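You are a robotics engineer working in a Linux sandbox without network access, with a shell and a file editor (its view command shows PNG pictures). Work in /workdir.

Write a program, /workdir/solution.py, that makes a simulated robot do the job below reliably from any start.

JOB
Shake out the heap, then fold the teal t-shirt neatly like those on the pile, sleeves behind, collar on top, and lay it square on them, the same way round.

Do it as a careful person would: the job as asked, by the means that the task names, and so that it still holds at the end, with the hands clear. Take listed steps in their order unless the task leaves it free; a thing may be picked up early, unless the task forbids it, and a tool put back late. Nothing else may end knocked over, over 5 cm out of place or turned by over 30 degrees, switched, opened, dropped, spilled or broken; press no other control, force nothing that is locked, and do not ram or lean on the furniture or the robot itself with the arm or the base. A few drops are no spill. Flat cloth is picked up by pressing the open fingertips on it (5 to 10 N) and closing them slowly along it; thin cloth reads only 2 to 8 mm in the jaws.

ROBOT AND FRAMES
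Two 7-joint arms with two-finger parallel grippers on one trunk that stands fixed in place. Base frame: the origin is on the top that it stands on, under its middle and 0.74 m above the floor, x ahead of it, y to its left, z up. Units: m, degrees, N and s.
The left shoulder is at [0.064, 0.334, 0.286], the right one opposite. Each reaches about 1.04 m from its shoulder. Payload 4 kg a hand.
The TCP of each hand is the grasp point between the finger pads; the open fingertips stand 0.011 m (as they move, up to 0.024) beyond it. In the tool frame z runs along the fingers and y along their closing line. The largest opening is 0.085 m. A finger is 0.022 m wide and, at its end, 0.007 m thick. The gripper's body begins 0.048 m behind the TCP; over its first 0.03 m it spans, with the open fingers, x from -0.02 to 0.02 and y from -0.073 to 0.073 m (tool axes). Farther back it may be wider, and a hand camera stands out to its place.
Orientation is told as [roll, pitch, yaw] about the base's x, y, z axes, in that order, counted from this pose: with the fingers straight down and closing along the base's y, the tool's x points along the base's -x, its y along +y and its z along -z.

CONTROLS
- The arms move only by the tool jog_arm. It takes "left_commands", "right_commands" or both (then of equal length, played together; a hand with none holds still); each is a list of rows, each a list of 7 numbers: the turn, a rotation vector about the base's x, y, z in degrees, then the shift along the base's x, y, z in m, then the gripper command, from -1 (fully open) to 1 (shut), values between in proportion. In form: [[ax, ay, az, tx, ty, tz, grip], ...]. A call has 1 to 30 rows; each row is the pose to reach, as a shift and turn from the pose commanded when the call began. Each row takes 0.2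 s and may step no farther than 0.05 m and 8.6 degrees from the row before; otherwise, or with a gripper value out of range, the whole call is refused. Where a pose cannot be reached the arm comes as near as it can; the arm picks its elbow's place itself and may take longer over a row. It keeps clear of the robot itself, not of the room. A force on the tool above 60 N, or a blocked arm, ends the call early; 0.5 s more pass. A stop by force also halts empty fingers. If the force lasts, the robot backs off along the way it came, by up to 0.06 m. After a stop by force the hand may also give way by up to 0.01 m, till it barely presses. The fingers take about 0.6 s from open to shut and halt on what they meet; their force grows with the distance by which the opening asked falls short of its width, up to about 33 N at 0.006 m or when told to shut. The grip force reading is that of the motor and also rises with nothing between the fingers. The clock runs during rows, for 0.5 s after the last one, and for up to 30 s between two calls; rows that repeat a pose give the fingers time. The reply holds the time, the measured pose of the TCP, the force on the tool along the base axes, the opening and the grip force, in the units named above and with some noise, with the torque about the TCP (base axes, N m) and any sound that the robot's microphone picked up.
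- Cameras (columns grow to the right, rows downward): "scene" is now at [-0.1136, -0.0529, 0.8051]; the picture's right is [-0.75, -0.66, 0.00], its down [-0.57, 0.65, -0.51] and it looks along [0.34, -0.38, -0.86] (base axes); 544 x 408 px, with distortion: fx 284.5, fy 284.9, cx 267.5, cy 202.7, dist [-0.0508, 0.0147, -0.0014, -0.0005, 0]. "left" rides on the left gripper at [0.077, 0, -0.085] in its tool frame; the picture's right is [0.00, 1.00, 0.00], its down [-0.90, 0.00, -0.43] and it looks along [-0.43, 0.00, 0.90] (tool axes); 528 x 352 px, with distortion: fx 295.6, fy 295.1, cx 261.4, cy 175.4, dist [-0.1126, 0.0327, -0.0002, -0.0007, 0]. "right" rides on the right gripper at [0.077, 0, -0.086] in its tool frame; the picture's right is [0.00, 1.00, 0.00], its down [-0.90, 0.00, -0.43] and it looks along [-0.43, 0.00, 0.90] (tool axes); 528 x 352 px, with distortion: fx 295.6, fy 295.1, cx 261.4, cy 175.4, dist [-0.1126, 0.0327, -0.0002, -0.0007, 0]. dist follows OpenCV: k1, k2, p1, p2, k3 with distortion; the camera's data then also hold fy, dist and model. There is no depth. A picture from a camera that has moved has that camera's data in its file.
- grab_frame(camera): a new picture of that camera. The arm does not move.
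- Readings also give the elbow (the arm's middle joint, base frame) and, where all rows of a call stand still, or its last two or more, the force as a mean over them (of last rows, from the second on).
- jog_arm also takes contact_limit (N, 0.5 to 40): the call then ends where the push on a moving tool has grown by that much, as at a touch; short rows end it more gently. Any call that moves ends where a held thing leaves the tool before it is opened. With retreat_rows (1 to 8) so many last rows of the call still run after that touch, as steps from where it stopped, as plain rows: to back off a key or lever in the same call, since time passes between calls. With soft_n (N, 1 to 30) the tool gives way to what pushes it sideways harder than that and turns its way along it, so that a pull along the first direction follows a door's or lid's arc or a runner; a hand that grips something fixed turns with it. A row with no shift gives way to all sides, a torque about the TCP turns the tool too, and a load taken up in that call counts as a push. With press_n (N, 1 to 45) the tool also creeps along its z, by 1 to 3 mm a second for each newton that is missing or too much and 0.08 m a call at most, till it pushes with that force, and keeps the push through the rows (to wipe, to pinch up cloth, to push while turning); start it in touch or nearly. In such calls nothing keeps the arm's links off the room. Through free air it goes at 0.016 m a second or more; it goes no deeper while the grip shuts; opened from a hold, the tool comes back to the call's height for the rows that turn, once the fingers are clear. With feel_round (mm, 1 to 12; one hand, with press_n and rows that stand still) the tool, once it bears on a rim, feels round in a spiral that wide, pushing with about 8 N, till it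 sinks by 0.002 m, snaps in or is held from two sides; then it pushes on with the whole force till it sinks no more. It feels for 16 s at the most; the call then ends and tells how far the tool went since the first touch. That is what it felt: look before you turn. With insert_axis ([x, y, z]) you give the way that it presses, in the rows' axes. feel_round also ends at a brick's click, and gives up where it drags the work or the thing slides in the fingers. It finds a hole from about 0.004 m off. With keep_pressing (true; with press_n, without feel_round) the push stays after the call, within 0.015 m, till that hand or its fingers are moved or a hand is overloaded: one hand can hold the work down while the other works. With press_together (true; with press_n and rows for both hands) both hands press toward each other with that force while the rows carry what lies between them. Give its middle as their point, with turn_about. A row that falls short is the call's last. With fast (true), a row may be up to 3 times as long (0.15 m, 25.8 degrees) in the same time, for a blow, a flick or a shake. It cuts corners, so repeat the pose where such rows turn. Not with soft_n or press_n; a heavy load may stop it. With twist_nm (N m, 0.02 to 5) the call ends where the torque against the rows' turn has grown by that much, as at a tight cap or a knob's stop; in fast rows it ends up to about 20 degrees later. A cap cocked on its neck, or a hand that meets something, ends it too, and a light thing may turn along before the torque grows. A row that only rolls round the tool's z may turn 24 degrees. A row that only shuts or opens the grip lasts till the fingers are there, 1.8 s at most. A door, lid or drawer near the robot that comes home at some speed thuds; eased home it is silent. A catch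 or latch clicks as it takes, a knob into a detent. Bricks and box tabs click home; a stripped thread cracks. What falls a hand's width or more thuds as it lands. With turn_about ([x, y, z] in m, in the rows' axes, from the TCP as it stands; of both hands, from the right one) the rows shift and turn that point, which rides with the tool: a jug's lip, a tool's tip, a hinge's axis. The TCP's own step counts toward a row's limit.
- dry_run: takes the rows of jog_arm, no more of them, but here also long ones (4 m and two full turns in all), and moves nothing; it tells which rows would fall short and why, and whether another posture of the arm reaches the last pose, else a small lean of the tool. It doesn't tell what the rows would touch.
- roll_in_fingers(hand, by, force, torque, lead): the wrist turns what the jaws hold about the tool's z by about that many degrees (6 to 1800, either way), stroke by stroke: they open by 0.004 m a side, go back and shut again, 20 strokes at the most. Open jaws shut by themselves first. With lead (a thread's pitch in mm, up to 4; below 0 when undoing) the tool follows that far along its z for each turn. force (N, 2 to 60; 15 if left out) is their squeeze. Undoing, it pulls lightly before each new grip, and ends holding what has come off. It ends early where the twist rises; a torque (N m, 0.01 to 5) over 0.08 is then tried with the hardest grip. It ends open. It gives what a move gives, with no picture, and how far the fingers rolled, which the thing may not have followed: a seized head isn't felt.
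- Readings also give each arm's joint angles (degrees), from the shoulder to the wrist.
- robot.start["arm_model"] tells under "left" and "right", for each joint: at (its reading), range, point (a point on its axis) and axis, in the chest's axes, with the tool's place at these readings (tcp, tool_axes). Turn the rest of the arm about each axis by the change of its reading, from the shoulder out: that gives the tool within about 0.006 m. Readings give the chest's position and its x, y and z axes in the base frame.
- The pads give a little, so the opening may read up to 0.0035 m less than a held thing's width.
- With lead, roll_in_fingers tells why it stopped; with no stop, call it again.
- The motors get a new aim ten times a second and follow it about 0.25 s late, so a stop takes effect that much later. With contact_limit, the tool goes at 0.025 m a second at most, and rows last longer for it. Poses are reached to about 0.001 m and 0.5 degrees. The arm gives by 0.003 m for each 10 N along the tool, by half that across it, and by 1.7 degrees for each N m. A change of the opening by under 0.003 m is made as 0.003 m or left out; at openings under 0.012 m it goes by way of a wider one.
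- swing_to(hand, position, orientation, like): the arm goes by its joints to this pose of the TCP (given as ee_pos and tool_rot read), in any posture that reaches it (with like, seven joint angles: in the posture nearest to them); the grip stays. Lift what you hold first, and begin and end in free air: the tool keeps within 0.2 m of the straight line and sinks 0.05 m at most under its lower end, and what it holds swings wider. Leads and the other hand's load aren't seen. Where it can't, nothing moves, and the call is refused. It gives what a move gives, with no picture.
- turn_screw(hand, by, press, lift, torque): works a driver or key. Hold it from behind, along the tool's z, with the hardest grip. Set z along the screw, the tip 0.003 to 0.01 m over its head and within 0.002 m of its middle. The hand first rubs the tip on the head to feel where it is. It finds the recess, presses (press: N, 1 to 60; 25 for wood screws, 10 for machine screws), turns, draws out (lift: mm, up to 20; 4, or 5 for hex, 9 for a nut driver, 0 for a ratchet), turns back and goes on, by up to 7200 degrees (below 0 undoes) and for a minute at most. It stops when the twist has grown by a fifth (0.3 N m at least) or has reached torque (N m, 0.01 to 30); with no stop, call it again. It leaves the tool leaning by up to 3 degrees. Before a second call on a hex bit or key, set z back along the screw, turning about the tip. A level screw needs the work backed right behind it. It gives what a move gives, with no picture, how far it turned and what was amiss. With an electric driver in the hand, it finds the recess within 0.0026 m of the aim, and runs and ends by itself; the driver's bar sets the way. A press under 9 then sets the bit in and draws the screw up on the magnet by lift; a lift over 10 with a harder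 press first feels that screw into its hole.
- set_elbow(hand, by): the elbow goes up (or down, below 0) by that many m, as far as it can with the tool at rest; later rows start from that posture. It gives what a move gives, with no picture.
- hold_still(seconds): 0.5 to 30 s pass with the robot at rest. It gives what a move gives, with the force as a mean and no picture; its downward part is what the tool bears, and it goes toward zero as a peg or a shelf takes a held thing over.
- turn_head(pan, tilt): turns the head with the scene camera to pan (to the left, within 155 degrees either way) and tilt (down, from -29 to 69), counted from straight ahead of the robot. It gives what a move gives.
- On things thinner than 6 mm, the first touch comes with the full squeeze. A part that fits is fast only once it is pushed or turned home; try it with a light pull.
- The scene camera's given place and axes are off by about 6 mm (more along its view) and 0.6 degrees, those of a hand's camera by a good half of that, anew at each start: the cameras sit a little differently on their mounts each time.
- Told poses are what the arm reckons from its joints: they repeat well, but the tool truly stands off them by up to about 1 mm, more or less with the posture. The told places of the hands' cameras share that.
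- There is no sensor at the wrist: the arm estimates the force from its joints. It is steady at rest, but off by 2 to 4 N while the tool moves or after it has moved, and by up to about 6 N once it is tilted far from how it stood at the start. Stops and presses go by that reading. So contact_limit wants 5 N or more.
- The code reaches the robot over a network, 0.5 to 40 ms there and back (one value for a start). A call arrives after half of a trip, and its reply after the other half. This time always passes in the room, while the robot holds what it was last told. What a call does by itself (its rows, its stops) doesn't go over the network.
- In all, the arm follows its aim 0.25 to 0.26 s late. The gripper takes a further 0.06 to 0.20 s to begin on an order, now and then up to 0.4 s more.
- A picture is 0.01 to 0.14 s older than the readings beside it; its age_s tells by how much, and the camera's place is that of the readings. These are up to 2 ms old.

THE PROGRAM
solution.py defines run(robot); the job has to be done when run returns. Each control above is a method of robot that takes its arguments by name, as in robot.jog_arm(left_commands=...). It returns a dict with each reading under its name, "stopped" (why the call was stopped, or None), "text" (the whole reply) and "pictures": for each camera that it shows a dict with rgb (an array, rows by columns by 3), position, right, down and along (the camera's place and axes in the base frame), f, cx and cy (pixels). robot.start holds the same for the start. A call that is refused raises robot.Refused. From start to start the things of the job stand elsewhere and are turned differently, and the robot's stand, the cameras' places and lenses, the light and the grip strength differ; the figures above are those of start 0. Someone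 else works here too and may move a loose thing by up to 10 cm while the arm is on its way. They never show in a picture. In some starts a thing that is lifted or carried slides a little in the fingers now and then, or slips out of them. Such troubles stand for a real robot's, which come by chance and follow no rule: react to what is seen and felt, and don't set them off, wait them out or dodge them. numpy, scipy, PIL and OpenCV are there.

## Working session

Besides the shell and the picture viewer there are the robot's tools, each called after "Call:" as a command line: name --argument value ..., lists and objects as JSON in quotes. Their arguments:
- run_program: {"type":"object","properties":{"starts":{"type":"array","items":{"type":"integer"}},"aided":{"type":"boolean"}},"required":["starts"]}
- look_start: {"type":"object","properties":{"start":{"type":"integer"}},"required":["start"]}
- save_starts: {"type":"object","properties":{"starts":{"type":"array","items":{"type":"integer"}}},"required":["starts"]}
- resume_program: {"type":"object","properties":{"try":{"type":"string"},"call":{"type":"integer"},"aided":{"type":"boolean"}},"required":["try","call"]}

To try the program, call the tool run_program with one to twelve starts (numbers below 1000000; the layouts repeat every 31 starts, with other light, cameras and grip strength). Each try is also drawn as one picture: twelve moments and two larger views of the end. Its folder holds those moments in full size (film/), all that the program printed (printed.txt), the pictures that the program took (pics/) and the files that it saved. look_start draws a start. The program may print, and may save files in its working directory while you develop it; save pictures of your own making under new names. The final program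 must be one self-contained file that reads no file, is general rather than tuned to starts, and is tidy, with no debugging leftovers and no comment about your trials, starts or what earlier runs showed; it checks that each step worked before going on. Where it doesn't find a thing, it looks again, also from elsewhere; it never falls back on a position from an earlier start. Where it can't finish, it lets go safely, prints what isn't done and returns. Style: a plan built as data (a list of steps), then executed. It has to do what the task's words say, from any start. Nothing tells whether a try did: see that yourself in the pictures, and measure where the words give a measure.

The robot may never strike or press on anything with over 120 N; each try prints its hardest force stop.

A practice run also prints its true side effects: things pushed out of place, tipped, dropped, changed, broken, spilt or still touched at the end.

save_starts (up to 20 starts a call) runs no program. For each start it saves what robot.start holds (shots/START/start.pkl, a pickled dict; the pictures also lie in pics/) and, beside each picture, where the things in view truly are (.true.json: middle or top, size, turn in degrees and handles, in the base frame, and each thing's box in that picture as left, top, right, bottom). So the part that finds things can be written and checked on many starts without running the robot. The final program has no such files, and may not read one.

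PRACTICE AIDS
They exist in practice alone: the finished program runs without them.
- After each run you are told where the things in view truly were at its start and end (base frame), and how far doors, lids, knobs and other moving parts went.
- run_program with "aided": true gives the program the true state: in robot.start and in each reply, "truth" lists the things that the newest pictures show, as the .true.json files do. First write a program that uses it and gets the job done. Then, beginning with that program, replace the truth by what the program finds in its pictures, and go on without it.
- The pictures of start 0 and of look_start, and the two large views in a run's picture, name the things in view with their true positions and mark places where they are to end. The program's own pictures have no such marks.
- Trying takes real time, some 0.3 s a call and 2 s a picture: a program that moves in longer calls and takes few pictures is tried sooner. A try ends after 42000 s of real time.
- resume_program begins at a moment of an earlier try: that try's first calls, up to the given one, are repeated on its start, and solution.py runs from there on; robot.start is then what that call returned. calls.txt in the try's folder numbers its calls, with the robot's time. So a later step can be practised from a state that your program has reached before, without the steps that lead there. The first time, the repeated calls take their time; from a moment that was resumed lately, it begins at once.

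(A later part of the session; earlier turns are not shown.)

```bash
cd /workdir; ls; ls src; wc -l src/*.py
```

```text
dev
old
pics
runs
shots
solution.py
src
start0
a_head.py
b_arm.py
build.sh
c_robot.py
d_vision.py
e_routes.py
f_steps.py
g_plan.py
t_lib.py
t_mock.py
t_plan.py
v0.py
v1.py
v10.py
v2.py
v3.py
v4.py
v5.py
v6.py
v7.py
v8.py
v9.py
z_dev.py
    85 src/a_head.py
   210 src/b_arm.py
   265 src/c_robot.py
   231 src/d_vision.py
   416 src/e_routes.py
   417 src/f_steps.py
    57 src/g_plan.py
    14 src/t_lib.py
   123 src/t_mock.py
    15 src/t_plan.py
     0 src/v0.py
    38 src/v1.py
     8 src/v10.py
     9 src/v2.py
    16 src/v3.py
     8 src/v4.py
    13 src/v5.py
    17 src/v6.py
    10 src/v7.py
    12 src/v8.py
    19 src/v9.py
   144 src/z_dev.py
  2127 total
```

```bash
cd /workdir/src; cat a_head.py g_plan.py z_dev.py; cat v10.py; cat build.sh
```

```text
"""Shake out a t-shirt, fold it like those on the pile and lay it on them.

Lengths are in metres and angles in degrees, in the robot's base frame.
"""
import itertools
from contextlib import suppress
from dataclasses import dataclass, field, replace
from functools import cached_property

import cv2
import numpy as np
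from scipy import ndimage
from scipy.spatial.transform import Rotation

HANDS = ('left', 'right')
UP = np.array([0.0, 0.0, 1.0])


class Trouble(Exception):
    """A step didn't work; `then` names the step to go on with."""

    def __init__(self, why, then=None):
        super().__init__(why)
        self.then = then


class Missed(Trouble):
    """A pinch caught nothing; the cloth still lies much as it did."""


# ---------------------------------------------------------------- geometry

def norm(v):
    return np.linalg.norm(v, axis=-1)


def unit(v):
    return v / np.maximum(norm(v), 1e-9)[..., None]


def heading(angle):
    return np.stack([np.cos(np.radians(angle)), np.sin(np.radians(angle))], -1)


def bearing(v):
    return np.degrees(np.arctan2(v[..., 1], v[..., 0]))


def wrap(angle):
    return (angle + 180) % 360 - 180


def lifted(xy, z):
    """Points of the table plane, given a height."""
    xy = np.asarray(xy, float)
    return np.concatenate([xy, np.broadcast_to(z, xy.shape[:-1])[..., None]], -1)


@dataclass
class Frame:
    """Axes on the table: s runs along the angle, t to the left of it."""
    origin: np.ndarray
    angle: float

    def at(self, s, t=0.0):
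        s, t = np.asarray(s)[..., None], np.asarray(t)[..., None]
        return self.origin + s * heading(self.angle) + t * heading(self.angle + 90)

    def of(self, xy):
        d = xy - self.origin
        return (d * heading(self.angle)).sum(-1), (d * heading(self.angle + 90)).sum(-1)


@dataclass
class Box(Frame):
    """A rectangle about its origin, with the height of its top."""
    length: float
    width: float
    top: float = 0.0

    def outside(self, xy):
        """How far points lie outside the edges; below 0 inside."""
        s, t = self.of(xy)
        return np.maximum(np.abs(s) - self.length / 2, np.abs(t) - self.width / 2)



# ---------------------------------------------------------------- the plan

@dataclass
class Step:
    name: str
    aim: str
    action: object
    fallback: str               # the step to go back to, unless the trouble names another
    arguments: tuple = ()
    beside_pile: bool = False   # left out where the shirt is folded on the pile itself


PLAN = [
    Step('ready', 'bring the arms into their working posture', Job.rest, 'find'),
    Step('find', 'find the heap and the pile', Job.find, 'find'),
    Step('shake', 'shake out the heap', Job.shake_out, 'shake'),
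    Step('room', 'have the pile where it stood', Job.return_pile, 'spread'),
    Step('spread', 'lay the shirt out face down', Job.spread, 'shake'),
    Step('measure', 'see that it lies flat', Job.measure_flat, 'shake'),
    Step('left side', 'fold one side and its sleeve onto the back', Job.fold_side, 'measure', (1,)),
    Step('right side', 'fold the other side onto the back', Job.fold_side, 'right side', (-1,)),
    Step('trim', 'tuck in what sticks out', Job.trim, 'half'),
    Step('half', 'fold it in half, collar on top', Job.fold_half, 'half'),
    Step('fetch', 'have the pile within reach of both hands', Job.fetch_pile, 'fetch', beside_pile=True),
    Step('size', "see that it has the pile's size", Job.measure_folded, 'shake', beside_pile=True),
    Step('stack', 'lay it square on the pile', Job.stack, 'size', beside_pile=True),
    Step('check', 'see that it lies square on the pile', Job.check_stack, 'shake'),
    Step('return', 'leave the pile where it stood', Job.return_pile, 'return'),
    Step('clear', 'take the hands away', Job.rest, 'clear'),
]
MOST_SETBACKS = 2


def run(robot):
    job, names = Job(robot), [step.name for step in PLAN]
    index = setbacks = 0
    while index < len(PLAN):
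        step = PLAN[index]
        try:
            if not (step.beside_pile and job.on_pile):
                step.action(job, *step.arguments)
            index, job.deeper = index + 1, 0.0
        except Trouble as trouble:
            setbacks += 1
            with suppress(Trouble):
                job.let_go()
            if setbacks > MOST_SETBACKS:
                with suppress(Trouble):
                    job.return_pile()
                print(f'Giving up, as {trouble}. Not done:', '; '.join(s.aim for s in PLAN[index:]))
                return
            if isinstance(trouble, Missed) and job.deeper < 0.03:
                job.deeper += 0.012
            else:
                index, job.deeper = names.index(trouble.then or step.fallback), 0.0

# ================================================================ DEV
import time, traceback
_LOG=open('log.txt','w',buffering=1); _T0=time.time(); _JOB=[None]; _N=[0]; _STEP=['']; _CALLS=[0]; _RESUME=[None]
def _r(x):
    if isinstance(x,np.ndarray): return np.round(x,3).tolist()
    if isinstance(x,(float,np.floating)): return round(float(x),3)
    return x
def log(*a):
    t=_JOB[0].rig.state['time_s'] if _JOB[0] else 0
    print('%6.1f %5.0f'%(t,time.time()-_T0),*[_r(x) for x in a],file=_LOG)
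def _hands(rig):
    return ' '.join('%s w%.4f g%.0f z%.3f F%s'%(h[0],rig.state[h+'_width'],rig.state[h+'_gripper_force'],rig.state[h+'_ee_pos'][2],rig.state[h+'_contact_force']) for h in HANDS)
_call=Rig.call
def _call2(self,name,**a):
    try: out=_call(self,name,**a)
    except Trouble as e: log('   REFUSED',name,a.get('hand'),_r(np.array(a.get('position',0))),str(e)[:260]); raise
    _CALLS[0]+=1
    if out.get('stopped'): log('   STOP',name,out['stopped'][:120])
    for l in out.get('text','').split('\n'):
        if name!='set_elbow' and 'out of reach' in l or 'sound' in l or 'heard' in l or 'short' in l: log('   NOTE',l[:200])
    if name=='set_elbow' or name=='swing_to' and self.elbow_drift(a['hand'])>0.03: log('  ',name,a['hand'],self.elbow_drift(a['hand']),self.state[a['hand']+'_joint angles'])
    if name=='jog_arm':
        for h in HANDS:
            e=norm(Arm(h,self.pose(h)).elbow-self.state[h+'_elbow'])
            if e>0.13 and h+'_commands' in a: log('   elbow off',h,e,'twist',round(float(Arm(h,self.pose(h)).twist)),self.state[h+'_joint angles'])
    if name=='grab_frame' and self.state.get(a['camera']+'_ee_pos',[0,0,1])[2]>0.22:
        for t in out.get('truth') or []:
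            if t['name']=='teal t-shirt': log('   truth own',t['own_corners'],'neck',t['neck'],'top',t['top_z'],'open',t['lies_open'],*(['corners',t['corners']] if _STEP[0] in ('size','check','return') else []))
    return out
Rig.call=_call2
def _after(cls,name,f):
    g=getattr(cls,name)
    def w(self,*a,**k):
        out=g(self,*a,**k); f(self,out,*a,**k); return out
    setattr(cls,name,w)
_after(Rig,'work_fingers',lambda s,o,h,g,**k:len(g)>1 and log('   regrip',_hands(s)))
_after(Rig,'pinch',lambda s,o,*a,**k:log('   pinched',_hands(s)))
_after(Job,'stretch',lambda s,o,*a:log('   taut',o[4],_hands(s.rig)))
_after(Job,'measure_pile',lambda s,o,*a:log('   pile',s.pile.origin,s.pile.angle,s.pile.length,s.pile.width,s.pile.top))
_fb=fit_box
def fit_box(*a):
    f=_fb(*a); log('   box',f.origin,f.angle,f.length,f.width,'sticks',f.outside(a[0]).max()); return f
_after(Rig,'unpinch',lambda s,o,*a:log('   unpinched',_hands(s)))
_after(Job,'front_is_up',lambda s,o,*a:log('   front up',o))
_after(Rig,'feel_height',lambda s,o,*a:log('   felt',o))
_app=Rig.approach
def _app2(self,route):
    log('   route %.1f'%route.cost,*['%s at %s yaw %.0f lean %.0f/%.0f'%(h[0],_r(p[1,:2]),p[1,3],norm(p[1,4:]),norm(p[:,4:]).max()) for h,p in route.poses.items()])
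    if _JOB[0] is not None and getattr(_JOB[0],'_view',None) is not None:
        v,name=_JOB[0]._view; im=cv2.imread(name)
        if im is not None:
            for h,p in route.poses.items():
                def px(xy): return tuple(int(round((v.ticks[-1]-c)/v.cell)) for c in v.frame.of(xy)[::-1])
                d=0.022*heading(p[1,3]+90); cv2.line(im,px(p[1,:2]-d),px(p[1,:2]+d),(0,0,255) if h=='left' else (255,0,255),1)
                cv2.circle(im,px(p[1,:2]),2,(0,0,255),-1)
            cv2.imwrite(name,im)
    return _app(self,route)
Rig.approach=_app2
def _saved(job,out,*a,**k):
    v=out[0]; _N[0]+=1; name='v%02d_%s.png'%(_N[0],_STEP[0].replace(' ',''))
    im=v.rgb[...,::-1].astype(np.uint8).copy(); im[~v.clear]//=2
    if job.pile is not None: im[(np.abs(job.pile.outside(v.xy))<0.001)&(np.indices(im.shape[:2]).sum(0)%6<2)]=(0,255,255)
    cv2.imwrite(name,im[::-1,::-1]); job._view=(v,name); log('   look',name,out[1],'eye',v.picture.position)
_after(Job,'look',_saved)
def _widths(job,*a,**k):
    s,t=job.flat.of(job.outline)
    log('   outline s',s.min(),s.max(),' '.join('%.2f:%.0f/%.0f'%(st,-1000*job.out(-1,st),1000*job.out(1,st)) for st in (0.03,0.06,0.12,0.18,0.24,0.3,0.36,0.4)))
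_after(Job,'fold_side',_widths); _after(Job,'centre',_widths); _after(Job,'trim',_widths)
_after(Job,'shift_under',lambda s,o,*a:log('   shift',a[0],o))
import pickle,dataclasses
def _pack(x):
    if dataclasses.is_dataclass(x): return ('DC',type(x).__name__,{k:_pack(v) for k,v in vars(x).items()})
    if isinstance(x,TopView): return ('TV',{k:v for k,v in x.picture.data.items()},x.picture.clear>0,_pack(x.frame),x.height,-x.ticks[0],x.cell)
    if isinstance(x,dict): return {k:_pack(v) for k,v in x.items()}
    if isinstance(x,list): return [_pack(v) for v in x]
    return x
def _unpack(x):
    if isinstance(x,tuple) and x and isinstance(x[0],str) and x[0]=='DC':
        c=globals()[x[1]]; names={f.name for f in dataclasses.fields(c)}; return c(**{k:_unpack(v) for k,v in x[2].items() if k in names})
    if isinstance(x,tuple) and x and isinstance(x[0],str) and x[0]=='TV':
        p=Picture(x[1],BODY_BALLS[:1,:3],[0],False); p.clear=x[2].astype(np.float32); return TopView(p,_unpack(x[3]),x[4],x[5],x[6])
    if isinstance(x,dict): return {k:_unpack(v) for k,v in x.items()}
    if isinstance(x,list): return [_unpack(v) for v in x]
    return x
def _dump(job,name):
    pickle.dump(_pack({k:v for k,v in vars(job).items() if k not in ('rig','_view')}),open(name,'wb'))
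def resume(run,call,step,**over):
    def load(job):
        vars(job).update(_unpack(pickle.load(open('/workdir/runs/%s/state_%03d.pkl'%(run,call),'rb')))); vars(job).update(over); _CALLS[0]=call
    _RESUME[0]=(load,step)
def _trace(rig,tag):
    out=rig.robot.grab_frame(camera='scene'); _CALLS[0]+=1; _N[0]+=1
    cv2.imwrite('s%02d_%s.png'%(_N[0],tag),np.array(out['pictures']['scene']['rgb'])[...,::-1])
    t=[t for t in out.get('truth') or [] if t['name']=='teal t-shirt']
    log('   trace',tag,*[(h[0],_r(rig.pose(h)[:3]),_r(rig.pose(h)[3:].round())) for h in HANDS],*[(k,t[0][k]) for k in ('centre','neck','corners') if t])
class _Over(Exception): pass
_CAP=[1e9]
for _s in PLAN:
    def _mk(st):
        def act(job,*a):
            _JOB[0]=job
            if _RESUME[0]:
                if _RESUME[0][1]!=st.name: return None
                _RESUME[0][0](job); _RESUME[0]=None
            if job.rig.state['time_s']>_CAP[0] and st.name not in ('check','return','clear'): raise _Over()
            _STEP[0]=st.name; log('STEP',st.name,'after call',_CALLS[0]); _dump(job,'state_%03d.pkl'%_CALLS[0])
            try: return getattr(job,name)(*a)
            except Trouble as e: log('TROUBLE',e,'->',e.then,_hands(job.rig)); raise
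            except Exception: log(traceback.format_exc()); raise
        name=st.action.__name__; return act
    _s.action=_mk(_s)
_IDS=@IDS@
def which(robot):
    t=[t for t in robot.start.get('truth') or [] if 'folded' in t['name']]
    if not t: return -1
    return min(_IDS,key=lambda s:np.abs(np.array(_IDS[s])-t[0]['centre'][:2]).sum())
_run=run
def run(robot):
    if 'variant' in globals(): variant(which(robot))
    try: _run(robot)
    except _Over: log('TIME CAP')
    log('END')
def _aim(job,*a,**k):
    log('   lays',{k:(_r(v.frame.origin),_r(v.frame.angle),v.forward,v.on_pile,_r(v.cost)) for k,v in dict(job.flat_lays,shaken=job.shaken_lay).items() if v},'place',job.place.origin)
_after(Job,'find',_aim)
def _close(job,*a,**k):
    rig,pile=job.rig,job.pile
    if not hasattr(rig.robot,'dry_run'): return
    opts=[(float(Arm(h,p).strain(pile))+abs(w)/60+abs(l-30)/10,h,p) for h in HANDS for w in (0,30,-30,60,-60) for l in (30,15,0)
          for p in [np.r_[pile.at(0.09)+(0.05+l/300)*heading(pile.angle+w),0.15+(30-l)/500,pile.angle+w,l*heading(pile.angle+w)]]]
    c,h,p=min(opts,key=lambda o:o[0])
    if rig.travel({h:p,other_hand(h):rig.rests(other_hand(h))[2]}):
        cv2.imwrite('close%02d.png'%_N[0],rig.picture(h).rgb[...,::-1].astype(np.uint8))
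        q=p.copy(); q[2]+=0.1; rig.swing(h,q)
_cs=Job.check_stack; _FORCE=[0]
def _cs2(job):
    job.result=None
    try: _cs(job)
    finally:
        log('   RESULT',job.result)
        if _CLOSE[0]: _close(job)
    if _FORCE[0]: _FORCE[0]-=1; raise Trouble('forced','shake')
Job.check_stack=_cs2; _CLOSE=[True]
_REV=dict(carry_bite=0.054,carry_gap=0.04,carry_lean=0,carry_way=((0.04,1),(0.35,0.86),(0.72,0.55),(0.97,0.22),(0.86,0)),carry_z=0.042,carry_glide=0.045,carry_open=0.055,carry_sweep=0.0,carry_free='pinch',carry_press=4)
_S=dict(carry_lean=-35,carry_z=0.036,carry_open=0.045,carry_glide=0.02,carry_sweep=0.04,carry_ahead=-0.003)
_V={20:_REV,9:_REV,22:_REV,10:_REV,23:_S,24:_S,27:_S}
def variant(s):
    d=_V.get(s,{})
    for k,x in d.items(): setattr(Tune,k,x)
    log('variant',s,d)
MOST_SETBACKS=4; _FORCE[0]=1; _CAP[0]=640
#!/bin/bash
# build.sh            -> clean solution.py ; build.sh dev [variant.py] -> with logging
cd /workdir/src
cat a_head.py b_arm.py c_robot.py d_vision.py e_routes.py f_steps.py g_plan.py > /tmp/sol.py
if [ "$1" = dev ]; then
python3 - "$2" <<'P'
import sys
ids=open('/workdir/dev/piles.py').read().split('\n')[0][4:]
open('/tmp/sol.py','a').write(open('z_dev.py').read().replace('@IDS@',ids)+(open(sys.argv[1]).read() if sys.argv[1] else ''))
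P
fi
cp /tmp/sol.py ../solution.py; python3 -m py_compile ../solution.py && wc -l ../solution.py; rm -rf ../__pycache__
```

```bash
cd /workdir/src; cat b_arm.py c_robot.py
```

```text
# ---------------------------------------------------------------- arm model
# A pose is [x, y, z, yaw, lean x, lean y]: the TCP of the upright hand, the side that its
# camera is on (the fingers close across it) and the angle by which it leans on its fingertips.

SHOULDER = {'left': np.array([0.06, 0.33, 0.286]), 'right': np.array([0.06, -0.33, 0.286])}
UPPER_ARM, FOREARM, HAND_LENGTH = 0.421, 0.314, 0.3095
FINGERTIPS = 0.018                          # where they hold cloth, beyond the TCP
HAND_CAMERA = np.array([0.077, 0.0, -0.085])
HAND_CAMERA_AXES = np.array([[0, 1, 0], [-0.9, 0, -0.43], [-0.43, 0, 0.9]]).T
HAND_BALLS = np.array([                     # x, y, z in the tool frame, and radius
    [0, 0.018, 0, 0.014], [0, -0.018, 0, 0.014], [0, 0.036, -0.058, 0.026],
    [0, -0.036, -0.058, 0.026], [0.083, 0, -0.097, 0.032], [0, 0, -0.11, 0.045],
    [0, 0, -0.175, 0.047], [0, 0, -0.24, 0.047], [0, 0, -0.31, 0.052]])
ALONG_FOREARM, ALONG_UPPER_ARM = np.arange(1, 5)[:, None] / 4, np.arange(1, 6)[:, None] / 5
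ARM_RADII = np.r_[HAND_BALLS[:, 3], np.full(9, 0.053)]
WARY_RADII = np.r_[HAND_BALLS[:, 3], np.full(9, 0.068)]     # the elbows may drift
POSTS = np.array([[0, 0, 0.057], [0.06, 0.33, 0.048], [0.06, -0.33, 0.048]])    # x, y, radius
BODY_BALLS = np.array(
    [[0, 0, z, 0.058] for z in (0.02, 0.07, 0.12)]
    + [[-0.27 * (z - 0.14), 0, z, 0.04] for z in np.arange(0.19, 0.85, 0.08)]
    + [[x, y, z, r] for x, y, r in POSTS[1:] for z in (0.03, 0.09, 0.15, 0.21)])

LEANS = {
    'fixed': np.zeros((1, 2)),
    'pinch': np.arange(-30, 31, 6)[:, None] * np.array([1.0, 0.0]),     # both tips stay level
    'free': np.vstack([np.zeros((1, 2))] + [
        size * heading(np.arange(count) * 360 / count)
        for size, count in ((11, 8), (22, 8), (35, 12), (50, 12))])}
TOO_HARD = 20.0


@dataclass
class Key:
    """A waypoint of one hand; `freedom` and `slack` tell how its lean and yaw may vary."""
    point: np.ndarray
    yaw: float
    gap: float = 0.0
    lean: np.ndarray = field(default_factory=lambda: np.zeros(2))
    freedom: str = 'free'
    slack: float = 0.0
    step: float = 0.045
    slide: np.ndarray = field(default_factory=lambda: np.zeros(2))     # while the fingers shut
    stiff: float = 0.0      # how far beyond the fingertips the held cloth follows their lean


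def tool_axes(pose):
    """The tool's axes, as the columns of a matrix."""
    c, s = np.moveaxis(heading(pose[..., 3]), -1, 0)
    o = np.zeros_like(c)
    upright = np.stack([c, s, o, s, -c, o, o, o, o - 1], -1).reshape(c.shape + (3, 3))
    tilt = np.radians(np.stack([-pose[..., 5], pose[..., 4], o], -1)).reshape(-1, 3)
    return Rotation.from_rotvec(tilt).as_matrix().reshape(upright.shape) @ upright


def tcp_shift(axes):
    """How far the TCP moves as the hand leans over."""
    return -FINGERTIPS * (axes[..., 2] + UP)


def tcp_of(pose):
    return pose[..., :3] + tcp_shift(tool_axes(pose))


def ramp(value, easy, limit):
    """A cost that starts at `easy`, is 1 at `limit` and rises steeply beyond it."""
    v = np.maximum((value - easy) / (limit - easy), 0)
    return np.minimum(v, 1) ** 2 + 3 * TOO_HARD * np.maximum(v - 1, 0)


def gap_between(balls, radii, others, other_radii):
    """The least distance between two sets of balls."""
    square = ((balls ** 2).sum(-1)[..., None] + (others ** 2).sum(-1)[..., None, :]
              - 2 * balls @ np.swapaxes(others, -1, -2))
    return (np.sqrt(np.maximum(square, 0)) - radii[:, None] - other_radii).min((-1, -2))


class Arm:
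    """One arm, elbow up, at an array of poses."""

    def __init__(self, hand, pose):
        axes, shoulder = tool_axes(pose), SHOULDER[hand]
        tcp = pose[..., :3] + tcp_shift(axes)
        wrist = tcp - HAND_LENGTH * axes[..., 2]
        self.span = norm(wrist - shoulder)
        self.radius = norm((wrist - shoulder)[..., :2])
        out = unit(wrist - shoulder)
        d = np.clip(self.span, 0.12, UPPER_ARM + FOREARM - 1e-3)[..., None]
        foot = (UPPER_ARM ** 2 - FOREARM ** 2 + d * d) / (2 * d)
        rise = np.sqrt(np.maximum(UPPER_ARM ** 2 - foot ** 2, 0))
        self.elbow = shoulder + foot * out + rise * unit(UP - out * out[..., 2:])
        along = (unit(wrist - self.elbow) * axes[..., 2]).sum(-1)
        self.bend = np.degrees(np.arccos(np.clip(along, -1, 1)))
        side = np.cross(UP, out)
        self.twist = np.degrees(np.arctan2((side * axes[..., 0]).sum(-1),
                                           -(side * axes[..., 1]).sum(-1)))
        self.shoulder, self.wrist, self.fingers = shoulder, wrist, axes[..., 2]
        wrist, elbow = wrist[..., None, :], self.elbow[..., None, :]
        self.balls = np.concatenate([
            tcp[..., None, :] + HAND_BALLS[:, :3] @ np.swapaxes(axes, -1, -2),
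            wrist + ALONG_FOREARM * (elbow - wrist),
            elbow + ALONG_UPPER_ARM * (shoulder - elbow)], -2)

    def joints(self):
        """The joint angles, from the shoulder to the wrist, but for a lean to the side."""
        mirror, way = np.sign(self.shoulder[1]), bearing(self.wrist - self.shoulder)
        links = np.array([self.elbow - self.shoulder, self.wrist - self.elbow, self.fingers])
        tilts = np.degrees(np.arctan2(links[:, :2] @ heading(way), links[:, 2]))
        shoulder, elbow, wrist = wrap(np.diff(tilts, prepend=0))
        return [-mirror * way, shoulder, 0, elbow, 0, wrist, -mirror * self.twist]

    def strain(self, pile=None):
        """The cost of nearing a joint's end, the robot's body, the table or the pile."""
        body = gap_between(self.balls[..., :-1, :], ARM_RADII[:-1],
                           BODY_BALLS[:, :3], BODY_BALLS[:, 3])
        own = norm(self.balls[..., :7, :] - self.shoulder) - ARM_RADII[:7] - 0.07
        low, radii = self.balls[..., 2:6, :], ARM_RADII[2:6]
        ground = low[..., 2] - radii
        if pile is not None:
            ground = np.minimum(ground, np.maximum(ground - pile.top,
                                                   pile.outside(low[..., :2]) - radii))
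        return (ramp(self.span, 0.30, 0.262) + ramp(self.span, 0.66, 0.715)
                + ramp(self.bend, 100, 113)
                + ramp(np.abs(self.twist), 115, 152) + ramp(self.radius, 0.25, 0.15)
                + ramp(body, 0.04, 0.012) + ramp(own.min(-1), 0.08, 0.03)
                + ramp(ground.min(-1), 0.025, 0.006))

    def crowding(self, balls):
        """The cost of nearing the other arm."""
        return ramp(gap_between(self.balls, WARY_RADII, balls, WARY_RADII), 0.055, 0.018)


class Choices:
    """The poses that one hand may take at each of its keys."""

    def __init__(self, hand, keys, turn, skew, pile):
        count = len(LEANS['free'])
        self.poses = np.zeros((len(keys), count, 6))
        extras = np.zeros((len(keys), count))
        for poses, extra, key in zip(self.poses, extras, keys):
            leans = np.resize(LEANS[key.freedom], (count, 2))
            yaw = key.yaw + skew * key.slack
            poses[:, :4] = *key.point, yaw + turn
            poses[:, 4:] = Frame(key.lean, yaw).at(*leans.T)
            poses[:, :2] += key.stiff * np.sin(np.radians(poses[:, 4:] - key.lean))
            extra[:] = ((norm(leans) / (20 if key.freedom == 'pinch' else 50)) ** 2
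                        + (skew * key.slack / 50) ** 2)
        self.arm = Arm(hand, self.poses)
        self.cost = self.arm.strain(pile) + extras + ramp(norm(self.poses[..., 4:]), 55, 72)
        before, after = self.poses[:-1, :, None], self.poses[1:, None, :]
        room = 15 + 170 * norm(after[..., :3] - before[..., :3])
        wanted = np.diff([key.lean for key in keys], axis=0)[:, None, None]
        jump = np.abs(self.arm.twist[1:, None, :] - self.arm.twist[:-1, :, None]) > 110
        sway = (norm(after[..., 4:] - before[..., 4:] - wanted) / room) ** 2
        self.change = sway + sway ** 2 / 2 + 5 * TOO_HARD * jump

    def best(self, other=None):
        """The cheapest chain of poses: its cost, the poses and the arm's balls."""
        cost = self.cost if other is None else self.cost + self.arm.crowding(other[:, None])
        total, back = cost[0], []
        for change, here in zip(self.change, cost[1:]):
            back.append((total[:, None] + change).argmin(0))
            total = (total[:, None] + change).min(0) + here
        chain = [total.argmin()]
        for step in reversed(back):
            chain.insert(0, step[chain[0]])
        index = np.arange(len(chain)), chain
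        return total.min(), self.poses[index], self.arm.balls[index]


@dataclass
class Route:
    """Keys of one or both hands, played together, and the poses chosen for them."""
    keys: dict
    poses: dict
    cost: float


def solve(keys, pile=None, turns=(0, 180)):
    """Choose each hand's camera side and leans so that the arms stay at ease and apart."""
    options = []
    for hand in keys:
        skews = (-1, -0.5, 0, 0.5, 1) if any(key.slack for key in keys[hand]) else (0,)
        choices = [Choices(hand, keys[hand], turn, skew, pile) for turn in turns for skew in skews]
        options.append([(choice, choice.best()) for choice in choices])
    best = Route(keys, {}, np.inf)
    for pick in sorted(itertools.product(*options), key=lambda p: sum(a[0] for _, a in p))[:16]:
        choices, alone = zip(*pick)
        least = sum(chain[0] for chain in alone)
        for first in range(len(pick)):      # the hand that gives way first
            if least + 3 * first >= best.cost:
                break
            chains = list(alone)
            if len(pick) == 2:
                for i in (first, 1 - first, first, 1 - first):
                    chains[i] = choices[i].best(chains[1 - i][2])
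            cost = sum(chain[0] for chain in chains)
            if cost < best.cost:
                best = Route(keys, {hand: chain[1] for hand, chain in zip(keys, chains)}, cost)
    return best


def solve_either(tracks, pile=None):
    """Solve one or two tracks of keys, giving each to the hand that suits it best."""
    route = min((solve(dict(zip(hands, tracks)), pile)
                 for hands in itertools.permutations(HANDS, len(tracks))), key=lambda r: r.cost)
    if route.cost > 0.8 * TOO_HARD:         # then the fingers may close somewhat askew
        route = solve({hand: [replace(key, slack=30) for key in track]
                       for hand, track in route.keys.items()}, pile)
    return route

# ---------------------------------------------------------------- moving the robot

FULL_GAP = 0.085
HOVER = 0.17                # the least height at which an arm swings
PRESS, TOUCH, FIRM_GRIP, EMPTY_GAP = 7.0, 8.0, 12.0, 0.0008
SHUT_TIPS = 0.021           # how far the shut fingers, pressed, reach beyond the TCP


def grip_command(gap):
    return float(np.clip(1 - 2 * gap / FULL_GAP, -1, 1))


def other_hand(hand):
    return HANDS[1 - HANDS.index(hand)]


def stride(a, b, step, turn):
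    """How many rows it takes from one pose to the next."""
    return max(norm(b[:3] - a[:3]) / step, norm(b[3:6] - a[3:6]) / turn)


def shaded(eye, points, balls, radii):
    """Which points some balls hide from an eye."""
    rays, offsets = unit(points - eye[..., None, :]), balls - eye[..., None, :]
    along = rays @ np.swapaxes(offsets, -1, -2)
    miss = (offsets ** 2).sum(-1)[..., None, :] - along ** 2
    return ((along > 0.15) & (miss < radii ** 2)).any(-1)


def view_poses(hand, points):
    """Poses from which a hand's camera looks down on some points, and their costs."""
    middle = (points.min(0) + points.max(0)) / 2
    home = unit(SHOULDER[hand][:2] - middle)
    yaw, height, shift = (v.ravel() for v in np.meshgrid(
        np.arange(0, 360, 20), (0.38, 0.44, 0.5, 0.56), (-0.07, 0, 0.07, 0.15, 0.25)))
    eye = lifted(middle + shift[:, None] * home, height)
    lean = np.degrees(np.arctan2(shift, height))[:, None] * home - 18 * heading(yaw)
    poses = np.c_[eye, yaw, lean]
    axes = tool_axes(poses)
    poses[:, :3] -= axes @ HAND_CAMERA + tcp_shift(axes)
    local = (lifted(points, 0.0) - eye[:, None]) @ axes @ HAND_CAMERA_AXES
    x, y = np.moveaxis(local[..., :2] / np.maximum(local[..., 2:], 1e-3), -1, 0)
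    arm = Arm(hand, poses)
    hidden = ((np.abs(x) > 0.86) | (np.abs(y) > 0.56) | behind_fingers(x, y)
              | shaded(eye, lifted(points, 0.0), arm.balls, ARM_RADII))
    return poses, arm.strain() + 25 * hidden.mean(-1) + 7 * height + (shift / 0.09) ** 2


class Rig:
    """The robot, moved by poses and routes."""

    def __init__(self, robot):
        self.robot, self.state = robot, dict(robot.start)
        self.gap = {hand: self.state[hand + '_width'] for hand in HANDS}

    def call(self, name, **arguments):
        try:
            reply = getattr(self.robot, name)(**arguments)
        except self.robot.Refused as refusal:
            raise Trouble(f'the robot refused a move ({refusal})') from refusal
        self.state.update(reply)
        return reply

    def axes(self, hand):
        turn = Rotation.from_euler('xyz', self.state[hand + '_tool_rot'], degrees=True)
        return turn.as_matrix() * [-1, 1, -1]

    def pose(self, hand):
        axes = self.axes(hand)
        lean = np.degrees(np.arccos(np.clip(-axes[2, 2], -1, 1))) * unit(-axes[:2, 2])
        pose = np.r_[self.state[hand + '_ee_pos'] - tcp_shift(axes), 0, lean]
        x, y, _ = axes[:, 0] @ tool_axes(pose)
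        pose[3] = -np.degrees(np.arctan2(y, x))
        return pose

    def holds(self, hand):
        return self.gap[hand] == 0 and self.state[hand + '_width'] > EMPTY_GAP

    def play(self, rows, **options):
        """Play rows of pose and gap for one or both hands; tells why it stopped, if it did."""
        count = len(next(iter(rows.values())))
        for part in np.array_split(np.arange(count), -(-count // 29)):
            commands = {}
            for hand, track in rows.items():
                turn = Rotation.from_matrix(tool_axes(track[part]) @ self.axes(hand).T)
                moves = np.c_[turn.as_rotvec(degrees=True), tcp_of(track[part]) - self.state[hand + '_ee_pos'],
                              [grip_command(gap) for gap in track[part, 6]]]
                halfway = np.r_[moves[0, :6] / 2, moves[0, 6]]
                commands[hand + '_commands'] = [halfway.tolist()] + moves.tolist()
                self.gap[hand] = track[part[-1], 6]
            stopped = self.call('jog_arm', **commands, **options)['stopped']
            if stopped:
                return stopped
        return None

    def arrive(self, rows, **options):
        stopped = self.play(rows, **options)
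        if stopped:
            raise Trouble(f'a move was stopped ({stopped})')
        for hand, track in rows.items():
            if norm(track[-1, :3] - self.pose(hand)[:3]) > 0.02:
                raise Trouble(f'the {hand} hand fell short')

    def rows(self, route, first=0, last=None):
        """Rows from where the hands are through some keys of a route."""
        rows = {hand: [] for hand in route.keys}
        now = {hand: self.pose(hand) for hand in route.keys}
        for hand, pose in now.items():
            yaw = route.poses[hand][first, 3]
            pose[3] = yaw + wrap(pose[3] - yaw)
        for i in range(len(next(iter(route.keys.values()))))[first:last]:
            count = 1 + int(max(stride(now[hand], route.poses[hand][i], keys[i].step,
                                       155 * keys[i].step) for hand, keys in route.keys.items()))
            for hand, keys in route.keys.items():
                way = np.linspace(now[hand], route.poses[hand][i], count + 1)[1:]
                rows[hand] += [np.r_[pose, keys[i].gap] for pose in way]
                now[hand] = way[-1]
        return {hand: np.array(track) for hand, track in rows.items()}

    def follow(self, route, first=0, last=None, **options):
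        self.arrive(self.rows(route, first, last), **options)

    def rests(self, hand):
        """Poses at which an idle hand may wait, the present one first."""
        centre = SHOULDER[hand][:2]
        return np.array([self.pose(hand)] + [[*(centre + 0.38 * heading(way)), 0.27, way, 0, 0]
                                             for way in np.sign(centre[1]) * np.array([0, 30, 60, 90])])

    def rest_beside(self, hand, balls, extra=0.0):
        """The nearest rest that keeps a hand clear of the other arm's balls, and its cost."""
        rests = self.rests(hand)
        room = gap_between(Arm(hand, rests[:, None]).balls, ARM_RADII, balls, ARM_RADII).min(-1)
        cost = ramp(room, 0.14, 0.06) + ramp(rests[:, 2], 0.12, 0.09) + extra + 0.1 * np.arange(len(rests))
        return rests[cost.argmin()], cost.min()

    def elbow_drift(self, hand):
        return norm(Arm(hand, self.pose(hand)).elbow - self.state[hand + '_elbow'])

    def raise_elbows(self):
        """Undo the sideways drift that the elbows pick up as the wrists turn."""
        for hand in HANDS:
            if self.elbow_drift(hand) > 0.14:
                self.call('set_elbow', hand=hand, by=0.2)

    def swing(self, hand, pose):
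        """Take an empty hand to a pose by its joints, elbow up; tells whether the way was free."""
        if np.allclose(pose[:3], self.pose(hand)[:3], atol=0.003) and self.elbow_drift(hand) < 0.1:
            if np.allclose(tool_axes(pose), self.axes(hand), atol=0.02):
                return True
        turn = Rotation.from_matrix(tool_axes(pose) * [-1, 1, -1])
        try:
            self.call('swing_to', hand=hand, position=tcp_of(pose).tolist(),
                      orientation=turn.as_euler('xyz', degrees=True).tolist(),
                      like=np.array(Arm(hand, pose).joints()).tolist())
        except Trouble:
            return False
        return norm(pose[:3] - self.pose(hand)[:3]) < 0.02

    def travel(self, goals):
        """Take the empty hands to their goals in turn, by way of their rests if they would meet."""
        def crowded(hand):
            idle = other_hand(hand)
            return Arm(hand, goals[hand]).crowding(Arm(idle, self.pose(idle)).balls)
        for aside in ((), HANDS[:1], HANDS[1:], HANDS):
            for hand in aside:
                self.swing(hand, self.rests(hand)[2])
            first, second = sorted(HANDS, key=crowded)
            if self.swing(first, goals[first]):
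                if self.swing(second, goals[second]):
                    return True
            elif self.swing(second, goals[second]) and self.swing(first, goals[first]):
                return True
        return False

    def approach(self, route):
        """Go to a route's first keys; a hand with no part in it waits out of the way."""
        if route.cost > 4 * TOO_HARD:
            raise Trouble('the cloth lies where the hands cannot get at it')
        goals = {hand: poses[0] for hand, poses in route.poses.items()}
        for hand in set(HANDS) - set(goals):
            busy = other_hand(hand)
            goals[hand] = self.rest_beside(hand, Arm(busy, route.poses[busy]).balls)[0]
        if not self.travel(goals):
            raise Trouble("the arms are in each other's way")

    def work_fingers(self, hands, gaps, rise=0.0, **options):
        rows = [[0, 0, 0, 0, 0, rise, grip_command(gap)] for gap in gaps]
        self.call('jog_arm', **{hand + '_commands': rows for hand in hands}, **options)
        self.gap.update({hand: gaps[-1] for hand in hands})

    def pinch(self, route, firm=True):
        """Come down from a route's first keys, press the fingertips on the cloth and close."""
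        rows, commands = self.rows(route, 1, 2), {}
        for hand, track in rows.items():
            track[:, :2] -= np.linspace(0, 1, len(track) + 2)[2:, None] ** 0.5 * route.keys[hand][1].slide
        self.arrive(rows)
        for hand, keys in route.keys.items():
            shut = [[0, 0, 0, *keys[1].slide.tolist(), 0, 1]] * (2 if keys[1].slide.any() else 1)
            commands[hand + '_commands'] = [[0] * 6 + [grip_command(keys[1].gap)]] * 3 + shut
            self.gap[hand] = 0.0
        self.call('jog_arm', **commands, press_n=PRESS)
        weak = [hand for hand in route.keys if firm and self.state[hand + '_gripper_force'] < FIRM_GRIP]
        if weak:
            self.work_fingers(weak, [0.0, 0.011, 0.0], rise=0.004)
        for hand in route.keys:
            if not self.holds(hand):
                raise Missed(f'the {hand} hand caught no cloth')

    def unpinch(self, route, press):
        """Press what the hands hold down and open them, so that the fingertips draw it flat."""
        commands = {}
        for hand, keys in route.keys.items():
            glide, gap = keys[-3].point - keys[-4].point, keys[-3].gap
            shares = [0, 0, 0, 0.25, 0.4, 0.55, 0.7, 0.85, 1, 1]
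            commands[hand + '_commands'] = [[0, 0, 0, *(share * glide).tolist(), grip_command(share * gap)]
                                            for share in shares]
            self.gap[hand] = gap
        self.call('jog_arm', **commands, press_n=press)

    def feel_height(self, xy):
        """The height of what lies at a place, by a light touch of the shut fingers."""
        heights = (HOVER + 0.02, HOVER - 0.04, SHUT_TIPS + 0.005, HOVER + 0.02)
        route = min((solve_either([[Key(lifted(xy, z), yaw, freedom='pinch') for z in heights]])
                     for yaw in (0, 45, 90, 135)), key=lambda option: option.cost)
        hand, = route.keys
        self.approach(route)
        self.work_fingers([hand], [0.0])
        self.follow(route, 1, 2)
        height = np.inf
        for _ in range(4):              # a stop counts once it comes twice at the same height
            before, touched = height, self.play(self.rows(route, 2, 3), contact_limit=TOUCH)
            height = self.pose(hand)[2] - SHUT_TIPS
            if not touched or before - height < 0.006:
                break
        self.follow(route, 3)
        return min(before, height + 0.002) if touched else 0.0

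    def picture(self, camera):
        """A picture at rest; a hand's fingers are first opened to its sides."""
        if camera in HANDS:
            self.work_fingers([camera], [FULL_GAP])
        data = self.call('grab_frame', camera=camera)['pictures'][camera]
        balls = np.vstack([Arm(hand, self.pose(hand)).balls for hand in HANDS] + [BODY_BALLS[:, :3]])
        return Picture(data, balls, np.r_[ARM_RADII, ARM_RADII, BODY_BALLS[:, 3]], camera in HANDS)

    def stand_over(self, points, shun=None):
        """Bring the hand camera with the best view of some points above them; tells whose."""
        options = []
        for hand in HANDS:
            poses, cost = view_poses(hand, points)
            now = self.pose(hand)
            cost = cost + norm(poses[:, :3] - now[:3]) + 6 * (hand == shun)
            cost += np.abs(Arm(hand, poses).twist - Arm(hand, now).twist) / 300
            idle, unlike = other_hand(hand), np.abs(wrap(poses[:, 3] - poses[cost.argmin(), 3])) > 50
            for i in (cost.argmin(), np.where(unlike, cost, np.inf).argmin()):
                eye = tcp_of(poses[i]) + tool_axes(poses[i]) @ HAND_CAMERA
                hidden = shaded(eye, lifted(points, 0.0), Arm(idle, self.rests(idle)).balls, ARM_RADII + 0.03)
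                rest, more = self.rest_beside(idle, Arm(hand, poses[i, None]).balls, 30 * hidden.mean(-1))
                options.append((cost[i] + more, hand, {hand: poses[i], idle: rest}))
        for _, hand, goals in sorted(options, key=lambda option: option[0]):
            if self.travel(goals):
                return hand
        raise Trouble("neither hand gets over the cloth to look at it")
```

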